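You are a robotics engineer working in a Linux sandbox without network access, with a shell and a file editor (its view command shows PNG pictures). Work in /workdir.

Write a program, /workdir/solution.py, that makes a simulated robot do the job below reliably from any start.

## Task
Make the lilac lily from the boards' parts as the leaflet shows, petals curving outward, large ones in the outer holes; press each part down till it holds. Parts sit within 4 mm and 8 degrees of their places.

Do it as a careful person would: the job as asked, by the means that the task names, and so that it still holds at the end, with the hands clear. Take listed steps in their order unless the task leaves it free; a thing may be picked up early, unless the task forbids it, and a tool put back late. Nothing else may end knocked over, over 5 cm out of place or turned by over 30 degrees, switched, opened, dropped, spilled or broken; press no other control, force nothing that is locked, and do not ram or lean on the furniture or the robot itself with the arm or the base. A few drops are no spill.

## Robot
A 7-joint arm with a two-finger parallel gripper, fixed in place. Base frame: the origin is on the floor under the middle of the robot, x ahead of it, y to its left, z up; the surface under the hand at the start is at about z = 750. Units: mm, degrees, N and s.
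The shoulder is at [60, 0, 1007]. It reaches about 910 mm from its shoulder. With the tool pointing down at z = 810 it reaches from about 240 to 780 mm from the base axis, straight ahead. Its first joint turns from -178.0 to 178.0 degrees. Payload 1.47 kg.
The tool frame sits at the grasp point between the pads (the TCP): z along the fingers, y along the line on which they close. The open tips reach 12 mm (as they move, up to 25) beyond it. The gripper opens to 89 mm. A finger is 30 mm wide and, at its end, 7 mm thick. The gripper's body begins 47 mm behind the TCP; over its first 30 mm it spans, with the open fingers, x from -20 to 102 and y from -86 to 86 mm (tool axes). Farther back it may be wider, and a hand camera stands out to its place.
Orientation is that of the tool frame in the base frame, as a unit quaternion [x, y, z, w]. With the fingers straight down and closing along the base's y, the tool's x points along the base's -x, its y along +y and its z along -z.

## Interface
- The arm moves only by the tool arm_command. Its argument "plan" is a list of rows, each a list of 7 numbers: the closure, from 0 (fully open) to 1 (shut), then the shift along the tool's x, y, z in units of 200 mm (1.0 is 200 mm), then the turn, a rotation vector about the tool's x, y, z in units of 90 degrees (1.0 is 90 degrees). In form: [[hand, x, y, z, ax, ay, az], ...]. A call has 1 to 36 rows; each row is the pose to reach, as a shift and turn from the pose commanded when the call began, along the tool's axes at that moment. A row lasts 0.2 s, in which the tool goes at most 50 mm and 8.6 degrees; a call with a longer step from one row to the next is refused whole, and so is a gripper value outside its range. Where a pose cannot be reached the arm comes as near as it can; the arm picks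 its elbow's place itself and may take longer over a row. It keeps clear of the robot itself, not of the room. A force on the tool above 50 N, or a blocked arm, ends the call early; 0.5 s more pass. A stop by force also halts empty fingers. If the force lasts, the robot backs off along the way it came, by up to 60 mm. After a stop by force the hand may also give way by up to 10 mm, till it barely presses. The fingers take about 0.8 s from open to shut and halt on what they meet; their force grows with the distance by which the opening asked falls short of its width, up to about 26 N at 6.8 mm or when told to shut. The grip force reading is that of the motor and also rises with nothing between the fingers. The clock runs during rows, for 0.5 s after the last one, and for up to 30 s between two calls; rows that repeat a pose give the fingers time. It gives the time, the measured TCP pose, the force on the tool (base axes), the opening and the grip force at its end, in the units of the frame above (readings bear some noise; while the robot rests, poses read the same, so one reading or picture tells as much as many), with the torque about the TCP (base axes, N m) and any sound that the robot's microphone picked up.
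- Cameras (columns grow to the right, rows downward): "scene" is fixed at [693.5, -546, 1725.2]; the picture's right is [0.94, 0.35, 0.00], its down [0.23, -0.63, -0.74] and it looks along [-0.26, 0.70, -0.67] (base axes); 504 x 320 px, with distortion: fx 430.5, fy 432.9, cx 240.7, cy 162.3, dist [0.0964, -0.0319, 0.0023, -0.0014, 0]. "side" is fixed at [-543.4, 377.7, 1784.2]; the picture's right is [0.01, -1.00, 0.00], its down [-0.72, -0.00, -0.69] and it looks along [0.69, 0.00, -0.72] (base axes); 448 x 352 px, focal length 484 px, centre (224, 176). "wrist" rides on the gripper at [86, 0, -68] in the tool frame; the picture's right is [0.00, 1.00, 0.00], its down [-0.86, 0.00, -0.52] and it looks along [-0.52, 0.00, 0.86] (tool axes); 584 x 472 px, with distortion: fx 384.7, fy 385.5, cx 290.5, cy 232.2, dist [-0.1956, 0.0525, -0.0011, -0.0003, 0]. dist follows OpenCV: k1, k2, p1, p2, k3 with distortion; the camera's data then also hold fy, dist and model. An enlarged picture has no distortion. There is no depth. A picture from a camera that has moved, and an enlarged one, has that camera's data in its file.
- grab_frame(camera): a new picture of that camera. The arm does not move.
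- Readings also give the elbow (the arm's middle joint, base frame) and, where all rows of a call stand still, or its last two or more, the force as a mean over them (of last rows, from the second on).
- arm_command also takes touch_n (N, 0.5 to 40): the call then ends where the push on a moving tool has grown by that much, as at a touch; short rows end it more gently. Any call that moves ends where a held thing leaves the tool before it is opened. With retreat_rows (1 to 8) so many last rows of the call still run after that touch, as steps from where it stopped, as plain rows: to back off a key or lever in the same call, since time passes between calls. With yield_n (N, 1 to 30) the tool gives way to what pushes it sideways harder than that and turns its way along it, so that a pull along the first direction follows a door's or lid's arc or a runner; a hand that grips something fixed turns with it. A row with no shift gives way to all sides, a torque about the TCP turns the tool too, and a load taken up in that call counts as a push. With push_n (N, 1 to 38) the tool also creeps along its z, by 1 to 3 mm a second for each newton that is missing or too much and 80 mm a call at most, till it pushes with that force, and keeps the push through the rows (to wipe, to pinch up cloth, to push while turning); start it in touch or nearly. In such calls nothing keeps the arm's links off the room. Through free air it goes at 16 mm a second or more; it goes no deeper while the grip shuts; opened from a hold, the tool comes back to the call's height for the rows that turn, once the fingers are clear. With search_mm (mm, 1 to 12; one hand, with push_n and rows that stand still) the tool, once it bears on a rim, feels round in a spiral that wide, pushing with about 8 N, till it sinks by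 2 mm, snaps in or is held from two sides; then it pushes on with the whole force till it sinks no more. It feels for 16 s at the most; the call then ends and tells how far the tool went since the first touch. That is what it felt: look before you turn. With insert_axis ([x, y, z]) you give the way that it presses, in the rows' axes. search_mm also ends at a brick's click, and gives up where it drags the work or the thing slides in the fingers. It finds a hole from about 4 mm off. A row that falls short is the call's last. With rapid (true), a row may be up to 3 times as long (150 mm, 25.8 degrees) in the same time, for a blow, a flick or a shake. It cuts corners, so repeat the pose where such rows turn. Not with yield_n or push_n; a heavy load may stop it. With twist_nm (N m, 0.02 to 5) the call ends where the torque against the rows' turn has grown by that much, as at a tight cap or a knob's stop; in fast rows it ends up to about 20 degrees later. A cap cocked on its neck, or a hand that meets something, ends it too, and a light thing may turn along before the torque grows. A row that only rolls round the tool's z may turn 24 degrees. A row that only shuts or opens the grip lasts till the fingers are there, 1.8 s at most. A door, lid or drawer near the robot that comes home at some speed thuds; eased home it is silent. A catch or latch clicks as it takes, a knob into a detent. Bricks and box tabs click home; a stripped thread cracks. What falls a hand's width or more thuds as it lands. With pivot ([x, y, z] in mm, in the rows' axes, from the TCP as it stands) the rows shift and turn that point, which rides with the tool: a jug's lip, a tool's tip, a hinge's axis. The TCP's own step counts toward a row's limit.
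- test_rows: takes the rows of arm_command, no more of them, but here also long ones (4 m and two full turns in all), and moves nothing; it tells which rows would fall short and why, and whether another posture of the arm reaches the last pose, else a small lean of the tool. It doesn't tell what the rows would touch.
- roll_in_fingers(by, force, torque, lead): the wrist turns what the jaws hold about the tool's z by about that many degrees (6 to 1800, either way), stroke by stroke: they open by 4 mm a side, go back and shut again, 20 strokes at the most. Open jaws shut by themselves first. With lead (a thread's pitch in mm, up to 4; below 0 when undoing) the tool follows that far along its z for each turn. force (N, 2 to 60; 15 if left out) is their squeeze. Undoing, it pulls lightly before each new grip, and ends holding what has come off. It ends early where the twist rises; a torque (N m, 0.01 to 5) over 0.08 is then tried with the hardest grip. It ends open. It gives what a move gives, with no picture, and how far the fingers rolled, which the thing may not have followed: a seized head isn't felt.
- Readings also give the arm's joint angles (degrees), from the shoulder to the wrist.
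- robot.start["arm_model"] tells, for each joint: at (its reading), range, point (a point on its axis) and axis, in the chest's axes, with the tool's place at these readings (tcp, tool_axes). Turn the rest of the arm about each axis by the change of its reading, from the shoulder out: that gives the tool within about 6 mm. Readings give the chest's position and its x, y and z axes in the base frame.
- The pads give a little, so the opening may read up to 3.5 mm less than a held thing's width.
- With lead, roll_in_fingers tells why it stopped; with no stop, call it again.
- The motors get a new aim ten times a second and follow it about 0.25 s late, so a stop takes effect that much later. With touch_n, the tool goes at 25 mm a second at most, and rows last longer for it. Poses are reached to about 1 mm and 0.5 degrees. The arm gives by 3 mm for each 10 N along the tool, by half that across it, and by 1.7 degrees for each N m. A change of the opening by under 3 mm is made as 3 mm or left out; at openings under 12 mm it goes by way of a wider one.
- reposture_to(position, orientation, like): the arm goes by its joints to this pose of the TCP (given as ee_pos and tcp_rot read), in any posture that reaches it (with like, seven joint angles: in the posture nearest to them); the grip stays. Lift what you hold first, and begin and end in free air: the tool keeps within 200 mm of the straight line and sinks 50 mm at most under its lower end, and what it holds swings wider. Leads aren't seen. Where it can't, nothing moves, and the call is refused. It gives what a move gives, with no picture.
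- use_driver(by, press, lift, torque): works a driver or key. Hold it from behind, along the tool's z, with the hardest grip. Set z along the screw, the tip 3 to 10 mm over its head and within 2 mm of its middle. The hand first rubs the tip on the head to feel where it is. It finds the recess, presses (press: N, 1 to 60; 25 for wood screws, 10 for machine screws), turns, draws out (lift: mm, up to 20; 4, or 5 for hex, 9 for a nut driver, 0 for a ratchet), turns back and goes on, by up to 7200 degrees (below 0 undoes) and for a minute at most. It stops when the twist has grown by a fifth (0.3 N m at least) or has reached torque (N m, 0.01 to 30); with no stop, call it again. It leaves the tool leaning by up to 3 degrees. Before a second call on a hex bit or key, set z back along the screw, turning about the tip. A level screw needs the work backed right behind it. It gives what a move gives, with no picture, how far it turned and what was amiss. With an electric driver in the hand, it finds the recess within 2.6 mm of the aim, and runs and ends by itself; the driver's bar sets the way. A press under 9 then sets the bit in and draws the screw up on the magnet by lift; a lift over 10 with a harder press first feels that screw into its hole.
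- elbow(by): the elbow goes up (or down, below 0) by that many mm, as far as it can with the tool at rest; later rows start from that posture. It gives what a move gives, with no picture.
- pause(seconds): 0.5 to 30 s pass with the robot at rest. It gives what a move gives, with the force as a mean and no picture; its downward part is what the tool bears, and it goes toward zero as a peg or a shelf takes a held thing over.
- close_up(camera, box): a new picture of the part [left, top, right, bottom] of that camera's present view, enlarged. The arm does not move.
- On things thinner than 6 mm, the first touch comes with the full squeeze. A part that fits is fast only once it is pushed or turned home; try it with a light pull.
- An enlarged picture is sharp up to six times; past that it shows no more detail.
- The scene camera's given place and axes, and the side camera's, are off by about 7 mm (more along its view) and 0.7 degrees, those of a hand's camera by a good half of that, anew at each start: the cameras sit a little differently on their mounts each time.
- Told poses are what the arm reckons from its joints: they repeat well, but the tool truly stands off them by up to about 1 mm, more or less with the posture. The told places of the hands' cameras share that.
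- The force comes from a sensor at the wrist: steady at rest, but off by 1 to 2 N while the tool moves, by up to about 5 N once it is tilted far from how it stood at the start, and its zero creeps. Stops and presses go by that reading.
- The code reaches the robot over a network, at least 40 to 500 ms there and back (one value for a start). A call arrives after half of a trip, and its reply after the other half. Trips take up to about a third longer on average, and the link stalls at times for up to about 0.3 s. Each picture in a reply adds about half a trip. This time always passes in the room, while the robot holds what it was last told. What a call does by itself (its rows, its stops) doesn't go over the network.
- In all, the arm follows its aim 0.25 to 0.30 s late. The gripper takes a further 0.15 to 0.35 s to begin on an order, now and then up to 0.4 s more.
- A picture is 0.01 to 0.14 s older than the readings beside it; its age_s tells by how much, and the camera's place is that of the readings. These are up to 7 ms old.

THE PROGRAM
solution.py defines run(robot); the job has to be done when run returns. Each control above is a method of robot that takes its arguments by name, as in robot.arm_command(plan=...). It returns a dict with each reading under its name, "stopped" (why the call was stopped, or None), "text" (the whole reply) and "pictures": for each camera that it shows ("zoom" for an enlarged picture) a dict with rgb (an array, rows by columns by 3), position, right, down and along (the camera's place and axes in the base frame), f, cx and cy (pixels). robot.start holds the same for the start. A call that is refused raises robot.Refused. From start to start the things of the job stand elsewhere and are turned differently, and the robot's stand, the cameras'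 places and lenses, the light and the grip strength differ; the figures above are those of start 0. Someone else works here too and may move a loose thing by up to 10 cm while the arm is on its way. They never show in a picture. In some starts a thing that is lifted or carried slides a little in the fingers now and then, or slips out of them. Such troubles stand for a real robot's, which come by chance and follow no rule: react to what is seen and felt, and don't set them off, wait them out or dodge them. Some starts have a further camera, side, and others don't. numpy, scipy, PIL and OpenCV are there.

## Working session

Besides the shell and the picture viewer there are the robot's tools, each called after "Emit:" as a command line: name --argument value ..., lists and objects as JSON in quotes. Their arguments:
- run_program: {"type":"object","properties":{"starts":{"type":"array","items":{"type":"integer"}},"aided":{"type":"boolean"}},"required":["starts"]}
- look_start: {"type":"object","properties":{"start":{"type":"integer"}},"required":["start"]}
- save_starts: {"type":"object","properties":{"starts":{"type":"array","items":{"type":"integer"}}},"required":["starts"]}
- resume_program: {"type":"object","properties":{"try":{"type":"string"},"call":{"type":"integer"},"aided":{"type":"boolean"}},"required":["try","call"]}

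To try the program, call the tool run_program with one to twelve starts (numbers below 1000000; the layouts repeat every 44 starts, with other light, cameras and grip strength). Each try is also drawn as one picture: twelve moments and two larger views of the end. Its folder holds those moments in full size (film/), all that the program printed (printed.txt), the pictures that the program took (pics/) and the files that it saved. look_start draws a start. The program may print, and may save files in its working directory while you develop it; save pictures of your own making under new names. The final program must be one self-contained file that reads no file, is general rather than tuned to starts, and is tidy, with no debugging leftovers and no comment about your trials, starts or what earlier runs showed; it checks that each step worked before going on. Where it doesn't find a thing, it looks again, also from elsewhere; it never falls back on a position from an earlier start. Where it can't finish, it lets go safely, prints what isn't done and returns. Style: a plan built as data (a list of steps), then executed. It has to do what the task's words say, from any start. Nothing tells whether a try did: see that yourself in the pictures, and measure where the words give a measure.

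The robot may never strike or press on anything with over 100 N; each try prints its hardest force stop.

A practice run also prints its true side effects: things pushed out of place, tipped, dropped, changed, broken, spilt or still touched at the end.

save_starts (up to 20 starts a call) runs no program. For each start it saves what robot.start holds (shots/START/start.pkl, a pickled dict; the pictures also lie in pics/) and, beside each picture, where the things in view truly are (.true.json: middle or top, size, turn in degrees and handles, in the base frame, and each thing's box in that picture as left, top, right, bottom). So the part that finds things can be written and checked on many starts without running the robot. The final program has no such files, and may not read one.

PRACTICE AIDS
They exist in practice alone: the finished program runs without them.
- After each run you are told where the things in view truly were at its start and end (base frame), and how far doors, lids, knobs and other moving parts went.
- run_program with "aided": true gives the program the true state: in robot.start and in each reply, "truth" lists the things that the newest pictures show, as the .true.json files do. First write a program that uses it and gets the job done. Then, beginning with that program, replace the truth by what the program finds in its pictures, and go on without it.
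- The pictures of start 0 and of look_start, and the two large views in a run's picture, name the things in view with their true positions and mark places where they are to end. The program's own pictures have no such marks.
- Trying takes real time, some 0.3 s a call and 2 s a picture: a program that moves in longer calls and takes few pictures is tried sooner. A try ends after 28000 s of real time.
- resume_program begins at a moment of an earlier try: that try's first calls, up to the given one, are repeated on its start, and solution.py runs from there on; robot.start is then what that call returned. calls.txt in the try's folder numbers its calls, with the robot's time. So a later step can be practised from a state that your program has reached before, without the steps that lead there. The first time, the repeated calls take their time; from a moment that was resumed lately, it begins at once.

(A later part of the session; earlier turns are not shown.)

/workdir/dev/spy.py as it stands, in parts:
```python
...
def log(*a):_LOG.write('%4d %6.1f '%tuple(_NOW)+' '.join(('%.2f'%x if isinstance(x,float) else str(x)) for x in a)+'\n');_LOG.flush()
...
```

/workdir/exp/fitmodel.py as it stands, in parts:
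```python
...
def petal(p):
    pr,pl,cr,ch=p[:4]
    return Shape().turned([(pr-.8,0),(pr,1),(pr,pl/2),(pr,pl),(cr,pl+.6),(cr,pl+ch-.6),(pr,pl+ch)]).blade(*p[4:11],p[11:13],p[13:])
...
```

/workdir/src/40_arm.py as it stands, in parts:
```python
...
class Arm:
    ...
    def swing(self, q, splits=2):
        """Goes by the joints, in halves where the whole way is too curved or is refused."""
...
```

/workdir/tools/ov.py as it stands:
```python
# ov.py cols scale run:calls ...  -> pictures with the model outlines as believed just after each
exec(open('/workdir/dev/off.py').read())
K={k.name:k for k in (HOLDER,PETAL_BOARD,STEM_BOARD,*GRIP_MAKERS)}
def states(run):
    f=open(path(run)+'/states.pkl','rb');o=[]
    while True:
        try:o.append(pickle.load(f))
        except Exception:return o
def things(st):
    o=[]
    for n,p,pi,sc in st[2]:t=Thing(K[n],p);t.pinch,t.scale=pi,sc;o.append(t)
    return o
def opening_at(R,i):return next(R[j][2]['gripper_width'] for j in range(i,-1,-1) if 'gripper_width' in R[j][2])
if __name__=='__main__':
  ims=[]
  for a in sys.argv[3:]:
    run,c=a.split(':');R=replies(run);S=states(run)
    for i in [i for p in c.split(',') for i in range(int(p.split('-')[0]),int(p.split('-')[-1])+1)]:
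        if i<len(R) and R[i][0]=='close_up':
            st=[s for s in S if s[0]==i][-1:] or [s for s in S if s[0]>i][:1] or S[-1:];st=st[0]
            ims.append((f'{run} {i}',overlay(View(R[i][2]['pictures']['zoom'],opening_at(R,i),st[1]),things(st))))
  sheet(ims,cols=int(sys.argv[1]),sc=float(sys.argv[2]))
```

```bash
cd /workdir && grep -v 'rows 1 {}' runs/019_start0/log.txt | cut -c1-220 | sed -n '/======== calyx/,$p' | grep -v swing
```

```text
  88  140.6 < carry_out ======== calyx True 
  88  140.6 < choose_pick large petal@[124.9 538.6 762.4] err[-0.3  0.6  1.9] tilt 70/70 yaw 65/66 cost 63/19 up [-82.4 -45.5  33.9] hold [-15.1  24.7  63.8] z [ 81.2 -34.5 -47. ] w 14.0 open 40 tilt 43 cpu 1.9
  90  145.6     fit pick_up 0.79 [ 0.4  0.2 -0.5 -0.1  0.2 -0.2] sc 1.00 large petal@[125.2 538.7 761.8] err[0.1 0.9 1.4] tilt 70/70 yaw 65/66
  92  149.2   . rows 2 {} [ 46.1 583.7 815. ] F [ 0.4 -0.5  1.4] w 39.60 0.00   
  93  151.6   . rows 9 {'touch_n': 5} [ 69.6 580.1 790.1] F [ 0.8 -0.2  1.3] w 39.60 0.10   
  95  154.8   . rows 6 {} [ 69.9 580.1 849.3] F [ 1.  -0.5  1.3] w 10.10 1.40   
  96  154.8     fit check_hold 0.58 sc 0.76 large petal@[124.8 541.2 840.8] err[-1.1  2.2  7. ] tilt 80/101 yaw 76/-12
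  96  154.8 < check_hold [ 9.1  0.4 -9.2  3.6 -7.1  1.6] 
  97  157.2   ! refused reposture_to it found no way there; nothing moved [111.7   9.   -7.5 141.9  54.7 -27.3  93. ] from [107.6  25.3  -4.  112.2   7.7  25.6 111.7]
 100  161.2 > line_up petal board [-75.  -45.    9.5] final=False
 101  162.6   . rows 4 {'touch_n': 4} [ 78.2 534.3 848. ] F [1.4 0.  0.2] w 9.60 0.40   
 102  162.6     fit check_hold 0.56 sc 0.72 large petal@[ 80.4 566.5 777.4] err[ 5.6 -5.5 -0.9] tilt 33/21 yaw 116/100
 102  162.6 < check_hold [ 26.    3.5   6.9   3.5 -43.7   9.6] 
 102  162.6     fit line_up 0.44 [ 0.   0.  -0.   0.  -0.   0.6] sc 1.00 petal board@[186.6 521.6 750.3] err[-1.4  1.6  0.3] tilt 0/0 yaw -41/-42
 103  164.7   . rows 6 {'touch_n': 4} [ 67.  543.6 854.5] F [1.3 0.  1.1] w 10.10 0.50   
 104  164.7     fit check_hold 0.60 sc 0.75 large petal@[ 96.8 530.6 784.6] err[ 3.5 -7.2  4.4] tilt 9/50 yaw 95/68
 104  164.7 < check_hold [ 25.6   3.8   4.3   4.1 -38.4  10.3] 
 104  164.7     fit line_up 0.51 [ 0.2 -1.2 -0.1 -0.   0.   0.5] sc 1.00 petal board@[186.8 520.4 750.2] err[-1.2  0.4  0.2] tilt 0/0 yaw -41/-42
 106  168.3   . rows 9 {'touch_n': 3} [ 66.6 541.  834.7] F [1.2 0.2 0.4] w 9.60 1.40   
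 106  168.3 < lower True h 8.7 
 107  169.6   . rows 3 {'touch_n': 4} [ 66.6 540.8 825.7] F [1.  0.2 1. ] w 9.60 0.80   
 107  169.6 < lower True h -0.3 
 109  172.6   . rows 5 {} [ 26.8 517.2 878.5] F [ 1.2 -0.1  0.5] w 37.70 0.00   
 114  178.4     fit inspect 0.70 [ 0.8  0.2  0.   0.   0.  -0.6] sc 1.00 petal board@[187.6 520.6 750.2] err[-0.4  0.6  0.2] tilt 0/0 yaw -42/-42
 114  178.4     fit inspect 0.10 sc 1.00 large petal@[104.1 544.9 749.5] err[15.1  7.5 17.3] tilt 20/101 yaw 52/-13
 114  178.4 < inspect [  7.9  -3.6 -10.2  20.1   4.6 -47.5] 
 114  178.4 < choose_pick large petal@[104.1 544.9 749.5] err[15.1  7.5 17.3] tilt 20/101 yaw 52/-13 cost 19/0 up [-20.5  27.4  94. ] hold [ 0.  32.  79.1] z [ -0.  -25.9 -96.6] w 37.3 open 51 tilt 12 
 116  181.1     fit pick_up 0.03 [-0.2 -0.2  0.   0.6 -0.5  0.4] sc 1.00 large petal@[104.5 545.2 749.4] err[15.   7.3 17.3] tilt 20/101 yaw 53/-13
 116  181.1 > look_again (array([104.4, 559. , 803.8]),)
 122  187.5     fit find_parts 0.83 [-0.7 -0.3 -1.4 -4.2 -2.8  2.3] sc 1.00 large petal@[105.6 584.7 766.7] err[-0.5  0.9  0.7] tilt 59/58 yaw -62/-62
 122  187.5     fit find_parts 0.85 [ 0.9 -2.  -0.1 -1.7  3.6  2. ] sc 1.00 small petal@[156.1 609.3 765.2] err[-0.1  0.6  3.2] tilt 81/78 yaw -113/-110
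 122  187.5     fit find_parts 0.58 [ 0.1 -0.3 -1.   0.3 -0.4 -0. ] sc 1.00 small petal@[147.8 434.7 752.2] err[-0.1 -0.2 -0.4] tilt 79/79 yaw 50/50
 122  187.5     fit find_parts 0.12 [-1.5 -0.8 -9.9 -1.3 11.8 25. ] sc 1.00 large petal@[ 96.1 540.3 741.1] err[10.3  1.  10.2] tilt 34/101 yaw 80/-13
 122  187.5 < look_again large petal@[105.6 584.7 766.7] err[-0.5  0.9  0.7] tilt 59/58 yaw -62/-62
      large petal@[255.2 535.1 761.7] err[-0.8  0.4  2.2] tilt 66/65 yaw -118/-117
      small petal@[156.1 609.3 765.2] err[-0.1  0.6  3.2] tilt 81/78 yaw -113/-110
      small petal@[129.7 433.  753.1] err[-0.6  0.2  1. ] tilt 78/78 yaw -142/-142
      small petal@[147.8 434.7 752.2] err[-0.1 -0.2 -0.4] tilt 79/79 yaw 50/50
      large petal@[116.5 577.1 802.7] err[-0.5  0.7  0.3] tilt 152/152 yaw -110/-110 
 122  187.5 PRINT large petal: it was not where it had been seen
 122  187.5 < choose_pick large petal@[255.2 535.1 761.7] err[-0.8  0.4  2.2] tilt 66/65 yaw -118/-117 cost 68/28 up [-72.9 -54.5  41.4] hold [-22.3  20.7  64.3] z [ 88.6  -3.  -46.2] w 7.6 open 37 tilt 28 
 124  191.9     fit pick_up 0.88 [ 0.5 -1.4 -0.8 -0.6  0.4  0.8] sc 1.00 large petal@[255.1 533.  761. ] err[-0.6 -1.1  1.3] tilt 65/65 yaw -117/-117
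 126  194.7   . rows 2 {} [324.  488.2 826.5] F [-0.8  0.   0.2] w 37.20 0.10   
 127  197.1   . rows 9 {'touch_n': 5} [308.4 492.6 794.8] F [-0.6 -0.1  0.1] w 37.20 0.00   
 129  200.5   . rows 7 {} [309.2 491.6 855.3] F [-0.8 -0.3 -0.1] w 5.30 21.50   
 130  200.5     fit check_hold 0.42 sc 0.76 large petal@[255.7 528.3 830.5] err[-2.  -7.5 -2.3] tilt 79/90 yaw -117/-152
 130  200.5 < check_hold [ 1.1 -1.8 -2.4  0.7 -3.6 -1.4] 
 132  205.4 > line_up petal board [75.  15.   9.5] final=False
 133  206.8   . rows 4 {'touch_n': 4} [236.  500.3 849.3] F [ 0.8 -0.5  2. ] w 5.30 21.80   
 134  206.8     fit check_hold 0.31 sc 0.75 large petal@[252.3 485.  784.4] err[ 5.3 -4.8  6.2] tilt 7/20 yaw -1/15
 134  206.8 < check_hold [ 0.6 -1.9 -3.   1.4 -4.  -1.5] 
 134  206.8     fit line_up 0.65 [ 0.1  0.3  0.2  0.  -0.   0.7] sc 1.00 petal board@[187.7 520.9 750.4] err[-0.3 -0.1  0.4] tilt 0/0 yaw -41/-41
 136  209.5   . rows 9 {'touch_n': 3} [236.8 500.5 839.3] F [ 1.1 -0.4  2.7] w 5.30 21.40  stopped in row 6: the force on the tool changed by as much a 
 136  209.5 < lower False h 16.9 
 137  215.8   . rows 6 {'push_n': 8.0, 'search_mm': 4} [234.9 500.2 827.1] F [ 1.6 -1.4  2.9] w 5.30 21.80  stopped in row 6: it sank and bears again, or is held from t 
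 139  217.8   . rows 2 {'touch_n': 4} [234.2 500.6 828. ] F [ 0.5 -1.3  2.8] w 4.80 21.60  stopped in row 2: the force on the tool changed by as much a 
 139  217.8 < lower False h 5.6 
 141  220.6   . rows 4 {} [192.5 501.9 855.3] F [ 0.8 -0.4  2.1] w 31.90 0.10   
 145  225.2     fit inspect 0.81 [-0.4 -1.2  0.1 -0.   0.  -0.5] sc 1.00 petal board@[187.3 519.7 750.6] err[-0.7 -0.3  0.6] tilt 0/0 yaw -41/-41
 145  225.2     fit inspect 0.84 sc 1.00 large petal@[252.7 480.4 760.9] err[-0.5 -0.1  1. ] tilt 6/5 yaw -1/-2
 145  225.2 < inspect [-0.9 -1.2  0.8 -5.7  1.6 -0.1] 
 145  225.2 < choose_pick large petal@[252.7 480.4 760.9] err[-0.5 -0.1  1. ] tilt 6/5 yaw -1/-2 cost 23/0 up [-2.7 -9.9 99.5] hold [-0.  25.3 79.1] z [  0.   25.9 -96.6] w 37.3 open 51 tilt 9 
 147  232.4     fit pick_up 0.82 [ 0.9  0.3 -0.6 -0.   0.  -0.1] sc 1.00 large petal@[253.5 480.6 760.4] err[0.4 0.2 0.4] tilt 6/5 yaw -2/-2
 149  234.9   . rows 2 {} [257.4 507.9 871.1] F [0.2 0.1 0.1] w 52.10 0.10   
 150  237.3   . rows 9 {'touch_n': 5} [256.3 514.2 836.5] F [ 0.4  0.2 -0.1] w 52.10 0.20   
 152  241.6   . rows 7 {} [256.7 513.4 896.5] F [ 0.1  0.3 -0.3] w 17.50 26.10   
 153  241.6     fit check_hold 0.84 sc 0.48 large petal@[253.5 481.9 817.4] err[-0.1  0.6  0.2] tilt 5/6 yaw -2/-3
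 153  241.6 < check_hold [ 0.6 -0.5  2.2 -0.1 -1.3  0.3] 
 155  245.0 > line_up calyx [ 0.  16.5 20.5] final=True
 156  246.4   . rows 4 {'touch_n': 4} [ 355.9  377.2 1025.1] F [ 0.   0.1 -0.3] w 17.50 25.90   
 157  246.4     fit check_hold 0.77 sc 0.47 large petal@[374.4 365.1 941. ] err[-2.   1.1 -1.5] tilt 2/2 yaw 56/54
 157  246.4 < check_hold [ 0.5  0.   4.1  0.4 -3.2  0.2] 
 157  246.4     fit line_up 0.90 [ 0.3 -0.1 -0.  -0.   0.   0.1] sc 1.00 calyx@[391.6 352.8 895.9] err[-0.4  0.2 -0.2] tilt 1/0 yaw 56/58
 159  249.6   . rows 8 {'touch_n': 3} [ 357.6  376.9 1013.7] F [-0.1  0.3  0.7] w 17.50 26.00  stopped in row 8: the force on the tool changed by as much a 
 159  249.6 < lower False h 14.3 
 160  266.7   . rows 6 {'push_n': 5.7, 'search_mm': 4} [361.2 381.6 993.3] F [-0.1 -0.2  1.7] w 17.50 26.20  stopped in row 6: it sank and bears again, or is held from t 
 162  268.5   . rows 2 {'touch_n': 4} [ 361.3  382.  1000.1] F [-0.3  0.4 -0.3] w 17.50 25.50   
 162  268.5 < lower True h 0.7 
 163  270.3   . rows 6 {'push_n': 15.7} [361.9 383.3 992. ] F [-3.  -1.  14.9] w 17.50 26.10   
 165  272.9   . rows 6 {'push_n': 23.7} [361.  384.2 990.3] F [-5.8 -0.6 22.2] w 17.50 25.30   
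 167  275.6   . rows 6 {} [ 361.6  381.7 1044.4] F [-0.2  0.1 -0.4] w 17.50 25.40   
 167  275.6 PRINT large petal: it did not snap in
 168  276.9 > line_up calyx [ 0.  16.5 20.5] final=True
 169  278.4   . rows 4 {'touch_n': 4} [ 357.2  376.8 1026.4] F [-0.1  0.2 -0.1] w 17.50 26.10   
 170  278.4     fit check_hold 0.71 sc 0.47 large petal@[390.3 354.9 954. ] err[ 0.  -1.3  1.1] tilt 13/11 yaw 57/55
 170  278.4 < check_hold [-2.7  0.5  1.7  0.8  9.7 -0.3] 
 170  278.4     fit line_up 0.90 [ 0.2 -0.  -0.  -0.   0.   0.1] sc 1.00 calyx@[391.8 352.8 895.8] err[-0.2  0.2 -0.2] tilt 1/0 yaw 56/58
 171  279.7   . rows 2 {'touch_n': 4} [ 360.3  375.7 1023.4] F [-0.4  0.2 -0.5] w 17.50 26.00   
 172  279.7     fit check_hold 0.71 sc 0.48 large petal@[373.8 367.1 939.7] err[-2.2  1.3 -0.6] tilt 4/3 yaw 55/54
 172  279.7 < check_hold [-1.8  0.3  4.   1.3  5.4  0.2] 
 172  279.7     fit line_up 0.85 [ 0.2  0.1  0.  -0.   0.   0.1] sc 1.00 calyx@[392.  352.9 895.8] err[-0.   0.3 -0.2] tilt 1/0 yaw 56/58
 174  282.7   . rows 9 {'touch_n': 3} [ 360.1  375.3 1014.2] F [-0.4  0.1  0.8] w 17.50 26.20  stopped in row 8: the force on the tool changed by as much a 
 174  282.7 < lower False h 15.8 
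 175  291.8   . rows 6 {'push_n': 5.5, 'search_mm': 4} [358.  378.4 998.6] F [-0.7 -0.4  1.4] w 17.50 25.90  stopped in row 6: it sank and bears again, or is held from t 
 177  293.4   . rows 1 {'touch_n': 4} [358.  378.3 998.8] F [-0.5  0.   0.2] w 17.50 26.40   
 177  293.4 < lower True h 0.4 
 178  295.2   . rows 6 {'push_n': 15.5} [357.9 379.5 996.5] F [-4.4 -2.3 15.3] w 17.50 26.20 snap  
 181  298.6   . rows 2 {} [ 367.5  373.2 1025.2] F [-0.3  0.1 -0.5] w 45.10 0.00   
 185  302.5     fit inspect 0.85 [-0.2 -0.2 -0.   0.   0.  -0.3] sc 1.00 calyx@[391.7 352.7 895.8] err[-0.2  0.1 -0.2] tilt 1/0 yaw 56/58
 185  302.5     fit inspect 0.78 sc 1.00 large petal@[377.7 362.4 917.5] err[-0.3  0.1  0.9] tilt 0/0 yaw 54/54
 185  302.5 < inspect [-0.2  0.4  1.3 -0.1 -0.  -1.5] 
 185  302.5 < carry_out ======== large petal True cpu 8.0
 185  302.5 < choose_pick large petal@[105.6 584.7 766.7] err[-0.5 -1.1  0.7] tilt 59/61 yaw -62/-63 cost 122/53 up [-41.  -75.   51.8] hold [-23.5  13.7  59.3] z [ 92.9  26.2 -26.3] w 7.7 open 40 tilt 16 
 187  305.6     fit pick_up 0.74 [ 0.4 -0.1 -0.9  5.1  3.2 -1. ] sc 1.00 large petal@[105.2 586.1 766.7] err[-0.7 -0.   0.5] tilt 61/61 yaw -63/-63
 189  308.6   . rows 2 {} [168.2 613.3 837.6] F [-0.9  0.2  0.8] w 40.30 0.10   
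 190  311.0   . rows 9 {'touch_n': 5} [163.1 606.6 802.7] F [-0.6 -0.1  0.5] w 40.30 0.10   
 192  314.4   . rows 6 {} [163.5 606.5 862. ] F [-0.7 -0.1  0.5] w 6.50 11.70   
 193  314.4     fit check_hold 0.36 sc 0.91 large petal@[112.  591.1 881.7] err[ -7.4 -14.3   0. ] tilt 114/101 yaw -111/-134
 193  314.4 < check_hold [  8.3  -0.1   2.6  -1.2 -45.1  -0.5] 
 195  318.2 > line_up petal board [180. 130.   1.] final=False
 196  319.6   . rows 4 {'touch_n': 4} [397.  503.5 807.7] F [ 0.8 -0.3  1.2] w 6.00 12.00   
 197  321.1   . rows 4 {'touch_n': 4} [396.9 502.8 797.8] F [ 0.9 -0.1  1.7] w 6.00 12.10   
 197  321.1 < lower True h 0.2 
 199  323.9   . rows 4 {} [360.3 500.8 830.9] F [1.  0.  1.2] w 31.90 0.00   
 203  327.9     fit inspect 0.51 [-0.6 -0.3 -0.  -0.  -0.  -0.3] sc 1.00 petal board@[186.7 519.4 750.5] err[-0.3  0.4  0.5] tilt 0/0 yaw -42/-42
 203  327.9     fit inspect 0.41 sc 1.00 large petal@[355.2 482.  755.8] err[-4.4 -2.4  4.1] tilt 64/71 yaw -42/-24
 203  327.9 < inspect [-2.7 14.8 -6.7  5.1  7.5 25.8] 
 203  327.9 < choose_pick large petal@[355.2 482.  755.8] err[-4.4 -2.4  4.1] tilt 64/71 yaw -42/-24 cost 84/25 up [-81.4 -37.1  44.6] hold [-20.2   8.5  52.5] z [ 89.8   3.3 -43.8] w 9.7 open 29 tilt 11 
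 205  333.8     fit pick_up 0.39 [ 1.  -1.5  0.4  6.4  7.   6.7] sc 1.00 large petal@[357.8 476.4 759.2] err[-5.1 -4.3  6.6] tilt 70/71 yaw -34/-24
 205  333.8 > look_again (array([403.6, 506.7, 769.8]),)
 211  340.2     fit find_parts 0.88 [ 6.6  5.7 -6.8  2.1  0.8  9.4] sc 1.00 large petal@[369.4 475.3 752.2] err[ 0.5 -0.4  0.3] tilt 71/71 yaw -22/-24
 211  340.2 < look_again small petal@[156.1 609.3 765.2] err[-0.1  0.6  3.2] tilt 81/78 yaw -113/-108
      small petal@[129.7 433.  753.1] err[-0.6  0.2  1. ] tilt 78/78 yaw -142/-142
      small petal@[147.8 434.7 752.2] err[-0.1 -0.2 -0.4] tilt 79/79 yaw 50/50
      large petal@[116.5 577.1 802.7] err[-0.5 -1.3  2.3] tilt 152/148 yaw -110/-113
      large petal@[369.4 475.3 752.2] err[ 0.5 -0.4  0.3] tilt 71/71 yaw -22/-24 
 211  340.2 PRINT large petal: it was not where it had been seen
 211  340.2 < choose_pick large petal@[369.4 475.3 752.2] err[ 0.5 -0.4  0.3] tilt 71/71 yaw -22/-24 cost 88/25 up [-91.5 -23.6  32.7] hold [-20.2   8.5  52.5] z [ 89.8   3.3 -43.8] w 9.7 open 26 tilt 12 
 213  345.5     fit pick_up 0.90 [ 0.4 -0.7  0.1 -0.3  0.1 -0.5] sc 1.00 large petal@[369.4 474.9 752.5] err[ 0.9 -1.   0.3] tilt 71/71 yaw -24/-24
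 215  348.2   . rows 2 {} [414.6 504.2 821.1] F [-1.   0.2  0.5] w 25.70 0.10   
 216  350.6   . rows 9 {'touch_n': 5} [409.7 498.6 786.3] F [-0.6  0.1  0. ] w 25.70 0.00   
 218  354.4   . rows 6 {} [409.9 498.6 846.8] F [-1.   0.1  0. ] w 6.00 8.70   
 219  354.4     fit check_hold 0.62 sc 0.66 large petal@[371.1 474.  815.5] err[ 4.9 -3.6 -1.6] tilt 72/79 yaw -15/25
 219  354.4 < check_hold [ 1.9 -3.1 -2.3  0.5 -2.   0.5] 
 219  354.4   ! refused reposture_to it found no way there; nothing moved [ 27.5 -10.9   0.8 131.9  83.5  22.7  54. ] from [  32.5   50.6   36.6   68.8  -25.5   81.3 -161.9]
 222  363.4 > line_up stem board [-85.   35.   19.5] final=False
 223  364.9   . rows 4 {'touch_n': 4} [531.2 282.2 847.9] F [1.4 0.2 0.4] w 5.50 8.70   
 224  364.9     fit check_hold 0.49 sc 0.61 large petal@[543.7 292.9 795.2] err[6.1 1.5 2.9] tilt 11/13 yaw 51/67
 224  364.9 < check_hold [ 2.2 -3.6 -2.6 -0.5 -4.6  0.9] 
 224  364.9     fit line_up 0.49 [ 0.2  0.   0.1  0.  -0.  -0.1] sc 1.00 stem board@[572.4 201.6 750. ] err[ 0.4 -0.4  0. ] tilt 0/0 yaw -52/-52
 226  368.5   . rows 9 {'touch_n': 3} [532.5 282.4 829.5] F [ 1.4 -0.2  0.7] w 5.50 8.60   
 226  368.5 < lower True h 8.2 
 227  369.8   . rows 3 {'touch_n': 4} [532.7 282.3 825.2] F [ 1.6 -0.1  0.9] w 5.50 8.80  stopped in row 3: the force on the tool changed by as much a 
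 227  369.8 < lower False h 3.9 
 229  372.4   . rows 4 {} [507.  248.4 852. ] F [1.3 0.1 0.4] w 34.10 0.00   
 234  378.7     fit inspect 0.84 [-0.1  0.4  0.1  0.  -0.   0.1] sc 1.00 stem board@[572.3 202.  750.1] err[ 0.3 -0.1  0.1] tilt 0/0 yaw -52/-52
 234  378.7     fit inspect 0.60 sc 1.00 large petal@[547.  288.5 771. ] err[ 0.4 -0.5  2.1] tilt 8/8 yaw 50/50
 234  378.7 < inspect [-1.4 -1.1  1.4 -7.3  3.7  2.4] 
 234  378.7 < choose_pick large petal@[547.  288.5 771. ] err[ 0.4 -0.5  2.1] tilt 8/8 yaw 50/50 cost 14/0 up [ -6.8 -12.5  99. ] hold [-0.  28.7 79.5] z [   0.    0. -100.] w 37.3 open 51 tilt 8 
 236  381.0     fit pick_up 0.77 [ 0.4  1.2 -0.9  0.2 -0.4 -0.1] sc 1.00 large petal@[547.7 289.8 770.2] err[0.9 0.8 1.2] tilt 8/8 yaw 50/50
 238  383.5   . rows 2 {} [519.1 322.1 880. ] F [-0.4  0.5  0.4] w 50.90 0.00   
 239  385.9   . rows 9 {'touch_n': 5} [520.8 318.3 845.2] F [-0.4  0.3  0.3] w 50.90 0.20   
 241  389.2   . rows 6 {} [520.7 318.3 905.3] F [-0.6  0.2 -0.1] w 17.50 25.60   
 242  389.2     fit check_hold 0.79 sc 0.48 large petal@[547.1 291.1 827.7] err[ 0.6  0.5 -0.7] tilt 7/9 yaw 50/50
 242  389.2 < check_hold [ 0.2 -0.1  1.8  0.5 -1.3  0.1] 
 243  392.6 > line_up calyx [-14.3  -8.3  20.5] final=True
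 244  394.2   . rows 5 {'touch_n': 4} [ 388.2  308.2 1025.8] F [-0.3  0.4  0. ] w 17.50 25.60   
 245  394.2     fit check_hold 0.80 sc 0.47 large petal@[389.8 336.8 943.7] err[-0.4  0.1 -0.8] tilt 0/2 yaw 176/176
 245  394.2 < check_hold [ 0.1 -0.6  2.5  0.2 -1.5 -0.7] 
 245  394.2     fit line_up 0.90 [-0.4  0.4 -0.1  0.  -0.   0. ] sc 1.00 large petal@[377.3 362.8 917.4] err[-0.7  0.4  0.8] tilt 0/0 yaw 54/54
 247  397.4   . rows 8 {'touch_n': 3} [ 388.8  308.  1007.8] F [ 0.  -1.3  0.6] w 17.50 25.80   
 247  397.4 < lower True h 9.2 
 248  398.8   . rows 4 {'touch_n': 4} [388.7 307.8 998.8] F [ 0.1 -0.7  0.1] w 17.50 26.00   
 248  398.8 < lower True h 0.2 
 249  400.6   . rows 6 {'push_n': 16.0} [389.8 308.  996.6] F [-2.9 -5.6 15.9] w 17.50 25.80 snap  
 252  404.0   . rows 3 {} [ 388.7  307.  1037.4] F [-0.2  0.3 -0.1] w 45.10 0.00   
 256  408.6     fit inspect 0.87 [ 0.  -0.3 -0.   0.   0.  -0.1] sc 1.00 large petal@[377.3 362.5 917.4] err[-0.6  0.2  0.8] tilt 0/0 yaw 54/54
 256  408.6     fit inspect 0.81 sc 1.00 large petal@[390.1 336.8 916.4] err[-0.3 -0.1 -0.3] tilt 0/0 yaw 175/175
 256  408.6 < inspect [ 0.  -0.1 -0.2 -0.2 -0.4 -0.5] 
 256  408.6 < carry_out ======== large petal True cpu 5.9
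 256  408.6 PRINT no large petal could be gripped
 256  408.6 PRINT Not done: large petal, small petal, small petal, small petal, stamen bunch
```

View /workdir/runs/019_start0/film.png

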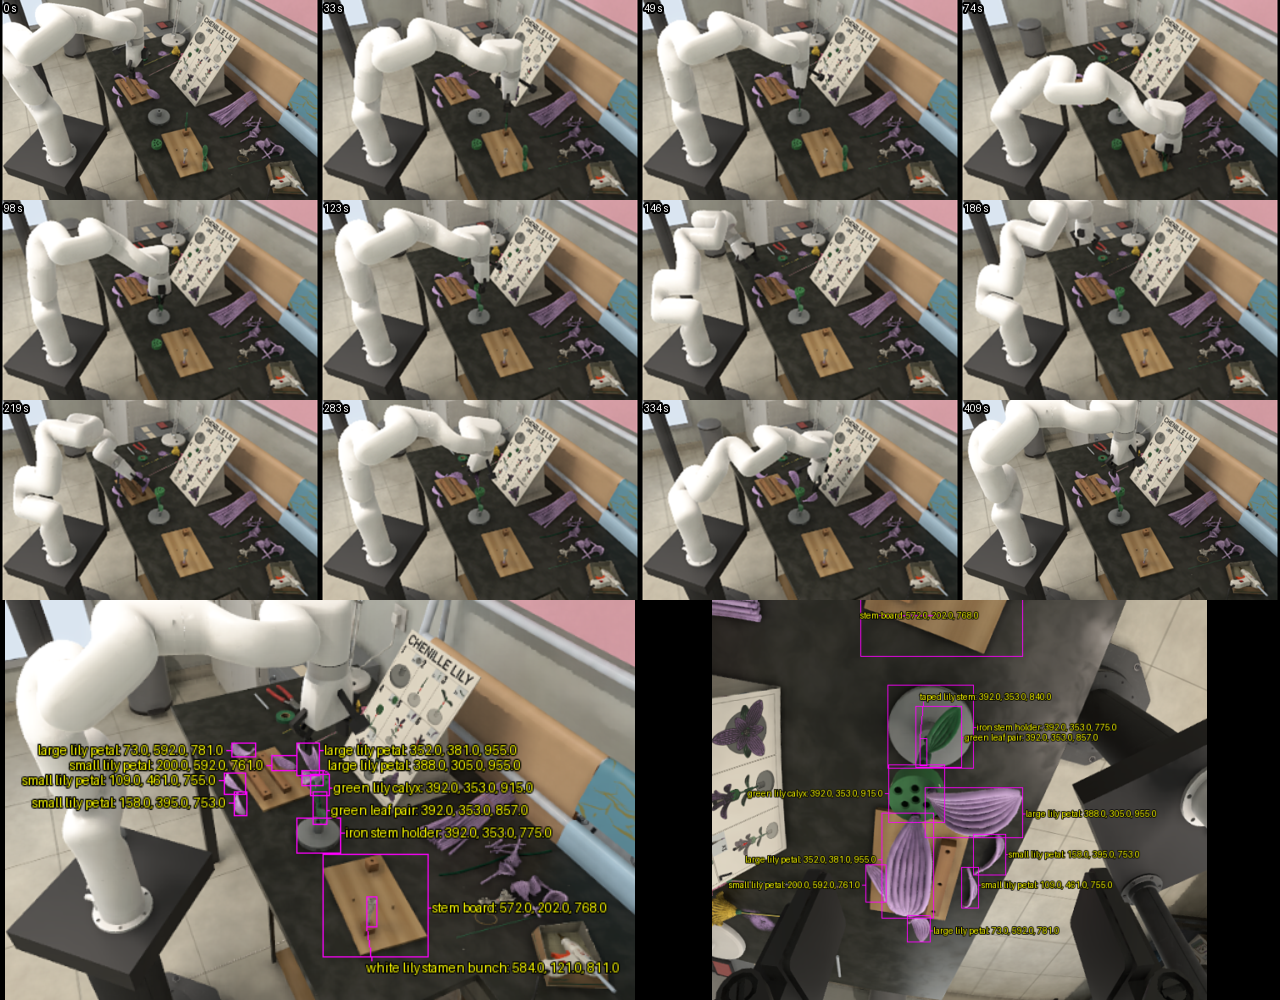

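```bash
cd /workdir && python tools/ov.py 4 0.6 019_start0:90,96,102,104,124,130,134,187,193,213,219,224 && cat tools/rp.py
```

```text
import pickle,sys,cv2,numpy as np,glob
def path(run):return sorted(glob.glob(f'/workdir/runs/{run}'))[-1] if '_' in run else sorted(glob.glob(f'/workdir/runs/*_start{run}'))[-1]
def replies(run):
    f=open(path(run)+'/replies.pkl','rb');o=[]
    while True:
        try:r=pickle.load(f)
        except Exception:return o
        if not isinstance(r[2],str):o.append(r)
def sheet(ims,out='/workdir/view/m.png',cols=4,sc=.6):
    o=[]
    for t,im in ims:
        c=np.zeros((472,584,3),np.uint8);im=im[:472,:584,::-1];c[:im.shape[0],:im.shape[1]]=im
        c=cv2.resize(c,None,fx=sc,fy=sc,interpolation=cv2.INTER_AREA);cv2.putText(c,str(t),(3,12),0,0.4,(0,255,255),1);o.append(c)
    while len(o)%cols:o.append(np.zeros_like(o[0]))
    cv2.imwrite(out,np.vstack([np.hstack(o[i:i+cols]) for i in range(0,len(o),cols)]))
if __name__=='__main__':
    # rp.py cols scale run:calls ...   calls = a-b or a,b,c
    ims=[]
    for a in sys.argv[3:]:
        run,c=a.split(':');R=replies(run)
        ix=[i for p in c.split(',') for i in range(int(p.split('-')[0]),int(p.split('-')[-1])+1)]
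        ims+=[(f'{run} {i}',R[i][2]['pictures']['zoom']['rgb']) for i in ix if i<len(R) and R[i][0]=='close_up']
    sheet(ims,cols=int(sys.argv[1]),sc=float(sys.argv[2]))
```

View /workdir/view/m.png

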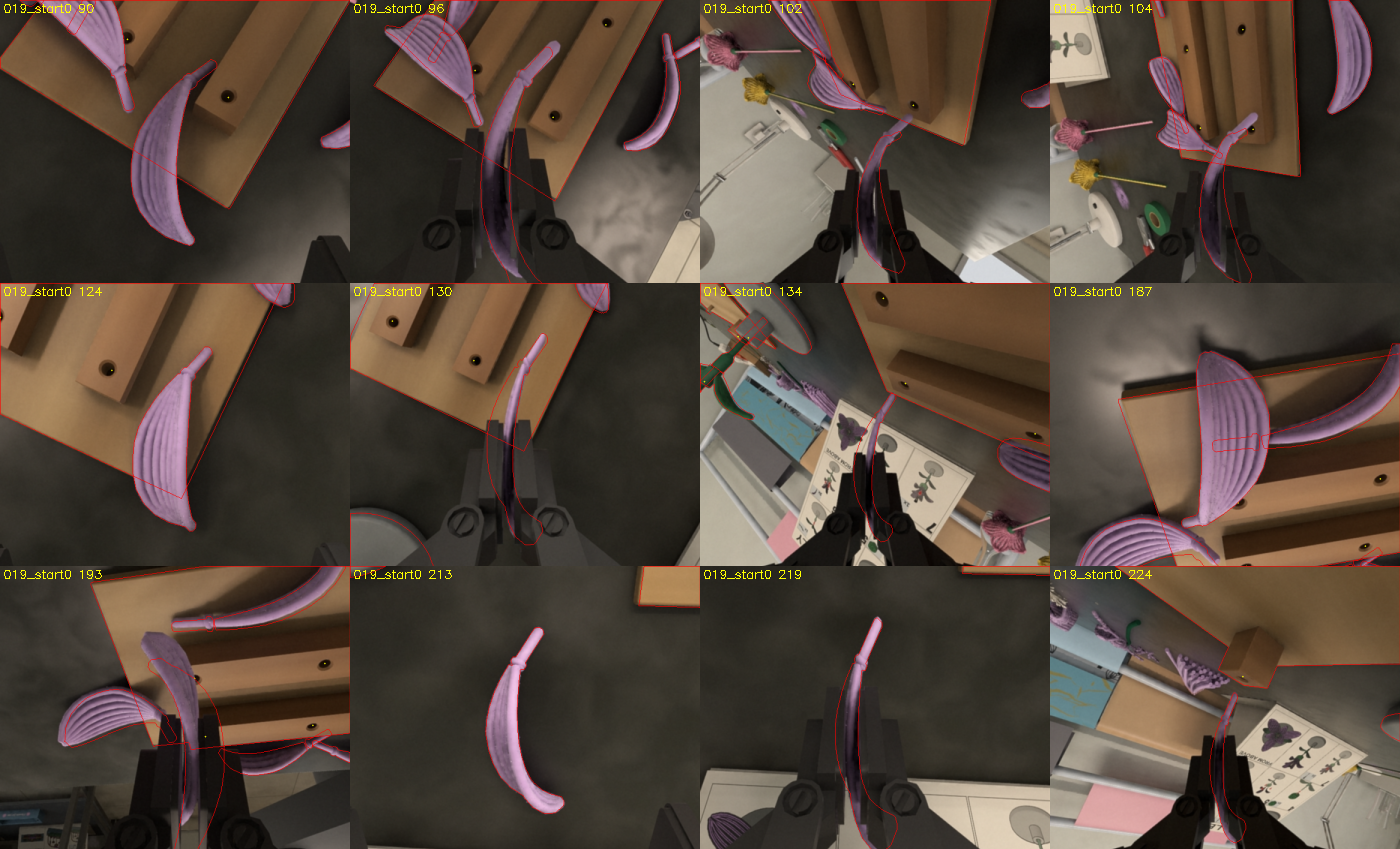

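```bash
cd /workdir && cat > tools/lg.sh <<'E'
#!/bin/bash
# lg.sh run from to : compact log
awk -v a=${2:-0} -v b=${3:-9999} '/^ *[0-9]+ +[0-9.]+ /{n=$1} n>=a&&n<=b' /workdir/runs/$1/log.txt | grep -v 'rows 1 {}' | grep -v '\. swing.*off [0-9] $' | grep -v 'fit line_up 0.[5-9]' | grep -v 'fit find_parts 0.[6-9]'| grep -v 'lower True' | grep -v "rows [0-9]* {'touch_n': [45]}.*0   $" | grep -v 'fit inspect 0.[5-9][0-9] \[' | grep -v 'rows [0-9]* {}.* 0.[012]0   $' | sed 's/  */ /g; s/\[ /[/g; s/stopped in row [0-9]*: the force on the tool changed.*/touch/; s/sc 1.00 //; s/ petal@/@/' | cut -c1-190
E
chmod +x tools/lg.sh; tools/lg.sh 019_start23 45 100
```

```text
 49 91.4 . rows 6 {} [491.8 -509.5 842.5] F [-0.1 -0.2 -0.2] w 6.80 6.00 
 50 91.4 fit check_hold 0.58 sc 0.91 leaf pair@[470.6 -486.2 817.2] err[2. 1.4 -3.7] tilt 80/84 yaw 163/-15
 50 91.4 < check_hold [-2.2 0.2 1.2 -3.4 0.8 8.3] 
 51 94.3 ! refused reposture_to it found no way there; nothing moved [40.6 -8.7 -20.6 136.5 -75.9 95.9 -125.5] from [-48. 46.3 -6.7 35. 6.7 94.7 157.2]
 51 94.3 ! refused reposture_to it found no way there; nothing moved [-3.7 18.8 -13.6 85.8 -34.6 95.3 15.9] from [-48. 46.3 -6.7 35. 6.7 94.7 157.2]
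 51 94.3 ! refused reposture_to it found no way there; nothing moved [-25.8 32.6 -10.2 60.4 -14. 95. 86.5] from [-48. 46.3 -6.7 35. 6.7 94.7 157.2]
 52 97.8 . rows 13 {} [513.8 -380.5 1047.4] F [0.1 -0.7 -0.6] w 6.80 5.80 
 55 105.4 > line_up stem [0. 0. 75.] final=True
 57 106.8 fit check_hold 0.67 sc 0.92 leaf pair@[429.4 -142.8 919.8] err[2.1 -1.8 -2. ] tilt 2/6 yaw -180/1
 57 106.8 < check_hold [-3. 0.7 1.6 -1.6 1.9 8.6] 
 59 110.4 . rows 9 {'touch_n': 3} [454. -119.3 923.4] F [0.9 -1.2 2.4] w 7.20 6.10 
 60 111.7 . rows 20 {'touch_n': 4} [454.6 -119.2 919.7] F [0.6 -0.8 2.4] w 7.60 6.90 touch
 60 111.7 < lower False h 54.4 
 67 120.1 fit inspect 0.06 leaf pair@[427.3 -157.8 851.1] err[57.3 -60.5 103.2] tilt 1/77 yaw -64/-111
 67 120.1 < inspect [0.9 15. 6. 0.8 -1.6 115.3] 
 67 120.1 < choose_pick leaf pair@[427.3 -157.8 851.1] err[57.3 -60.5 103.2] tilt 1/77 yaw -64/-111 cost 18/10 up [2.2 -1.3 100. ] hold [-34.9 0. 34. ] z [-0. 0. -100.] w 23.2 open 37 tilt 1
 69 124.2 fit pick_up 0.01 [-0.1 -0.1 -0. -0.2 -0.1 0.7] leaf pair@[427.2 -157.9 851.1] err[57.2 -60.6 103.2] tilt 2/77 yaw -63/-111
 69 124.2 > look_again (array([427.3, -157.4, 866.1]),)
 75 131.0 fit find_parts 0.02 [-6.7 16.1 0.7 -3.3 10.2 -11. ] leaf pair@[417.5 -142. 852.1] err[50. -44.5 104. ] tilt 12/77 yaw -73/-111
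 75 131.0 < look_again calyx@[290.3 -333.7 750.1] err[-1. 0.7 0.1] tilt 2/0 yaw 40/-81
 leaf pair@[380.5 -100.9 754.9] err[-0.3 0.3 -1.6] tilt 73/77 yaw 69/-111 
 75 131.0 PRINT leaf pair: it was not where it had been seen
 75 131.0 < choose_pick leaf pair@[380.5 -100.9 754.9] err[-0.3 0.3 -1.6] tilt 73/77 yaw 69/-111 cost 90/29 up [-0.4 -95.8 28.7] hold [37.1 -20.2 20.6] z [-28.3 93.1 -22.9] w 7.8 open 26 til
 78 138.4 fit pick_up 0.93 [-0.2 -0.3 0.5 0.4 -0.9 -0. ] leaf pair@[380.4 -101.3 755.5] err[-0.5 -0. -1.1] tilt 74/77 yaw 69/-111
 83 147.6 . rows 7 {} [377.5 -61.2 841.8] F [0.2 -0.1 -0.1] w 6.50 2.40 
 84 147.6 fit check_hold 0.62 sc 0.83 leaf pair@[385.1 -99.5 816.2] err[0.4 1.5 -2.4] tilt 84/89 yaw 76/-105
 84 147.6 < check_hold [-4.3 0.9 4.1 3.5 5.8 -6.6] 
 88 153.9 > line_up stem [0. 0. 75.] final=True
 90 155.3 fit check_hold 0.64 sc 0.91 leaf pair@[432. -141.6 916.8] err[2.9 1.5 -0.1] tilt 5/7 yaw -64/113
 90 155.3 < check_hold [-1.9 1.6 5.5 5.7 0.4 -7.2] 
 92 156.5 fit check_hold 0.62 sc 0.91 leaf pair@[428.8 -143.1 919. ] err[3.7 2.1 -0.9] tilt 1/5 yaw -60/118
 92 156.5 < check_hold [-1.8 1.3 5.6 5.7 -0.3 -7.6] 
 94 160.1 . rows 9 {'touch_n': 3} [424.9 -189.1 921.8] F [1.7 -0.7 2.3] w 7.20 5.10 
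 95 161.7 . rows 20 {'touch_n': 4} [424.9 -189.8 915.7] F [1.1 -1.2 3. ] w 8.00 9.10 touch
 95 161.7 < lower False h 51.3 
 97 164.2 . rows 3 {} [405.5 -210.5 919.4] F [1.2 -0.1 -0.5] w 31.90 0.30 
```

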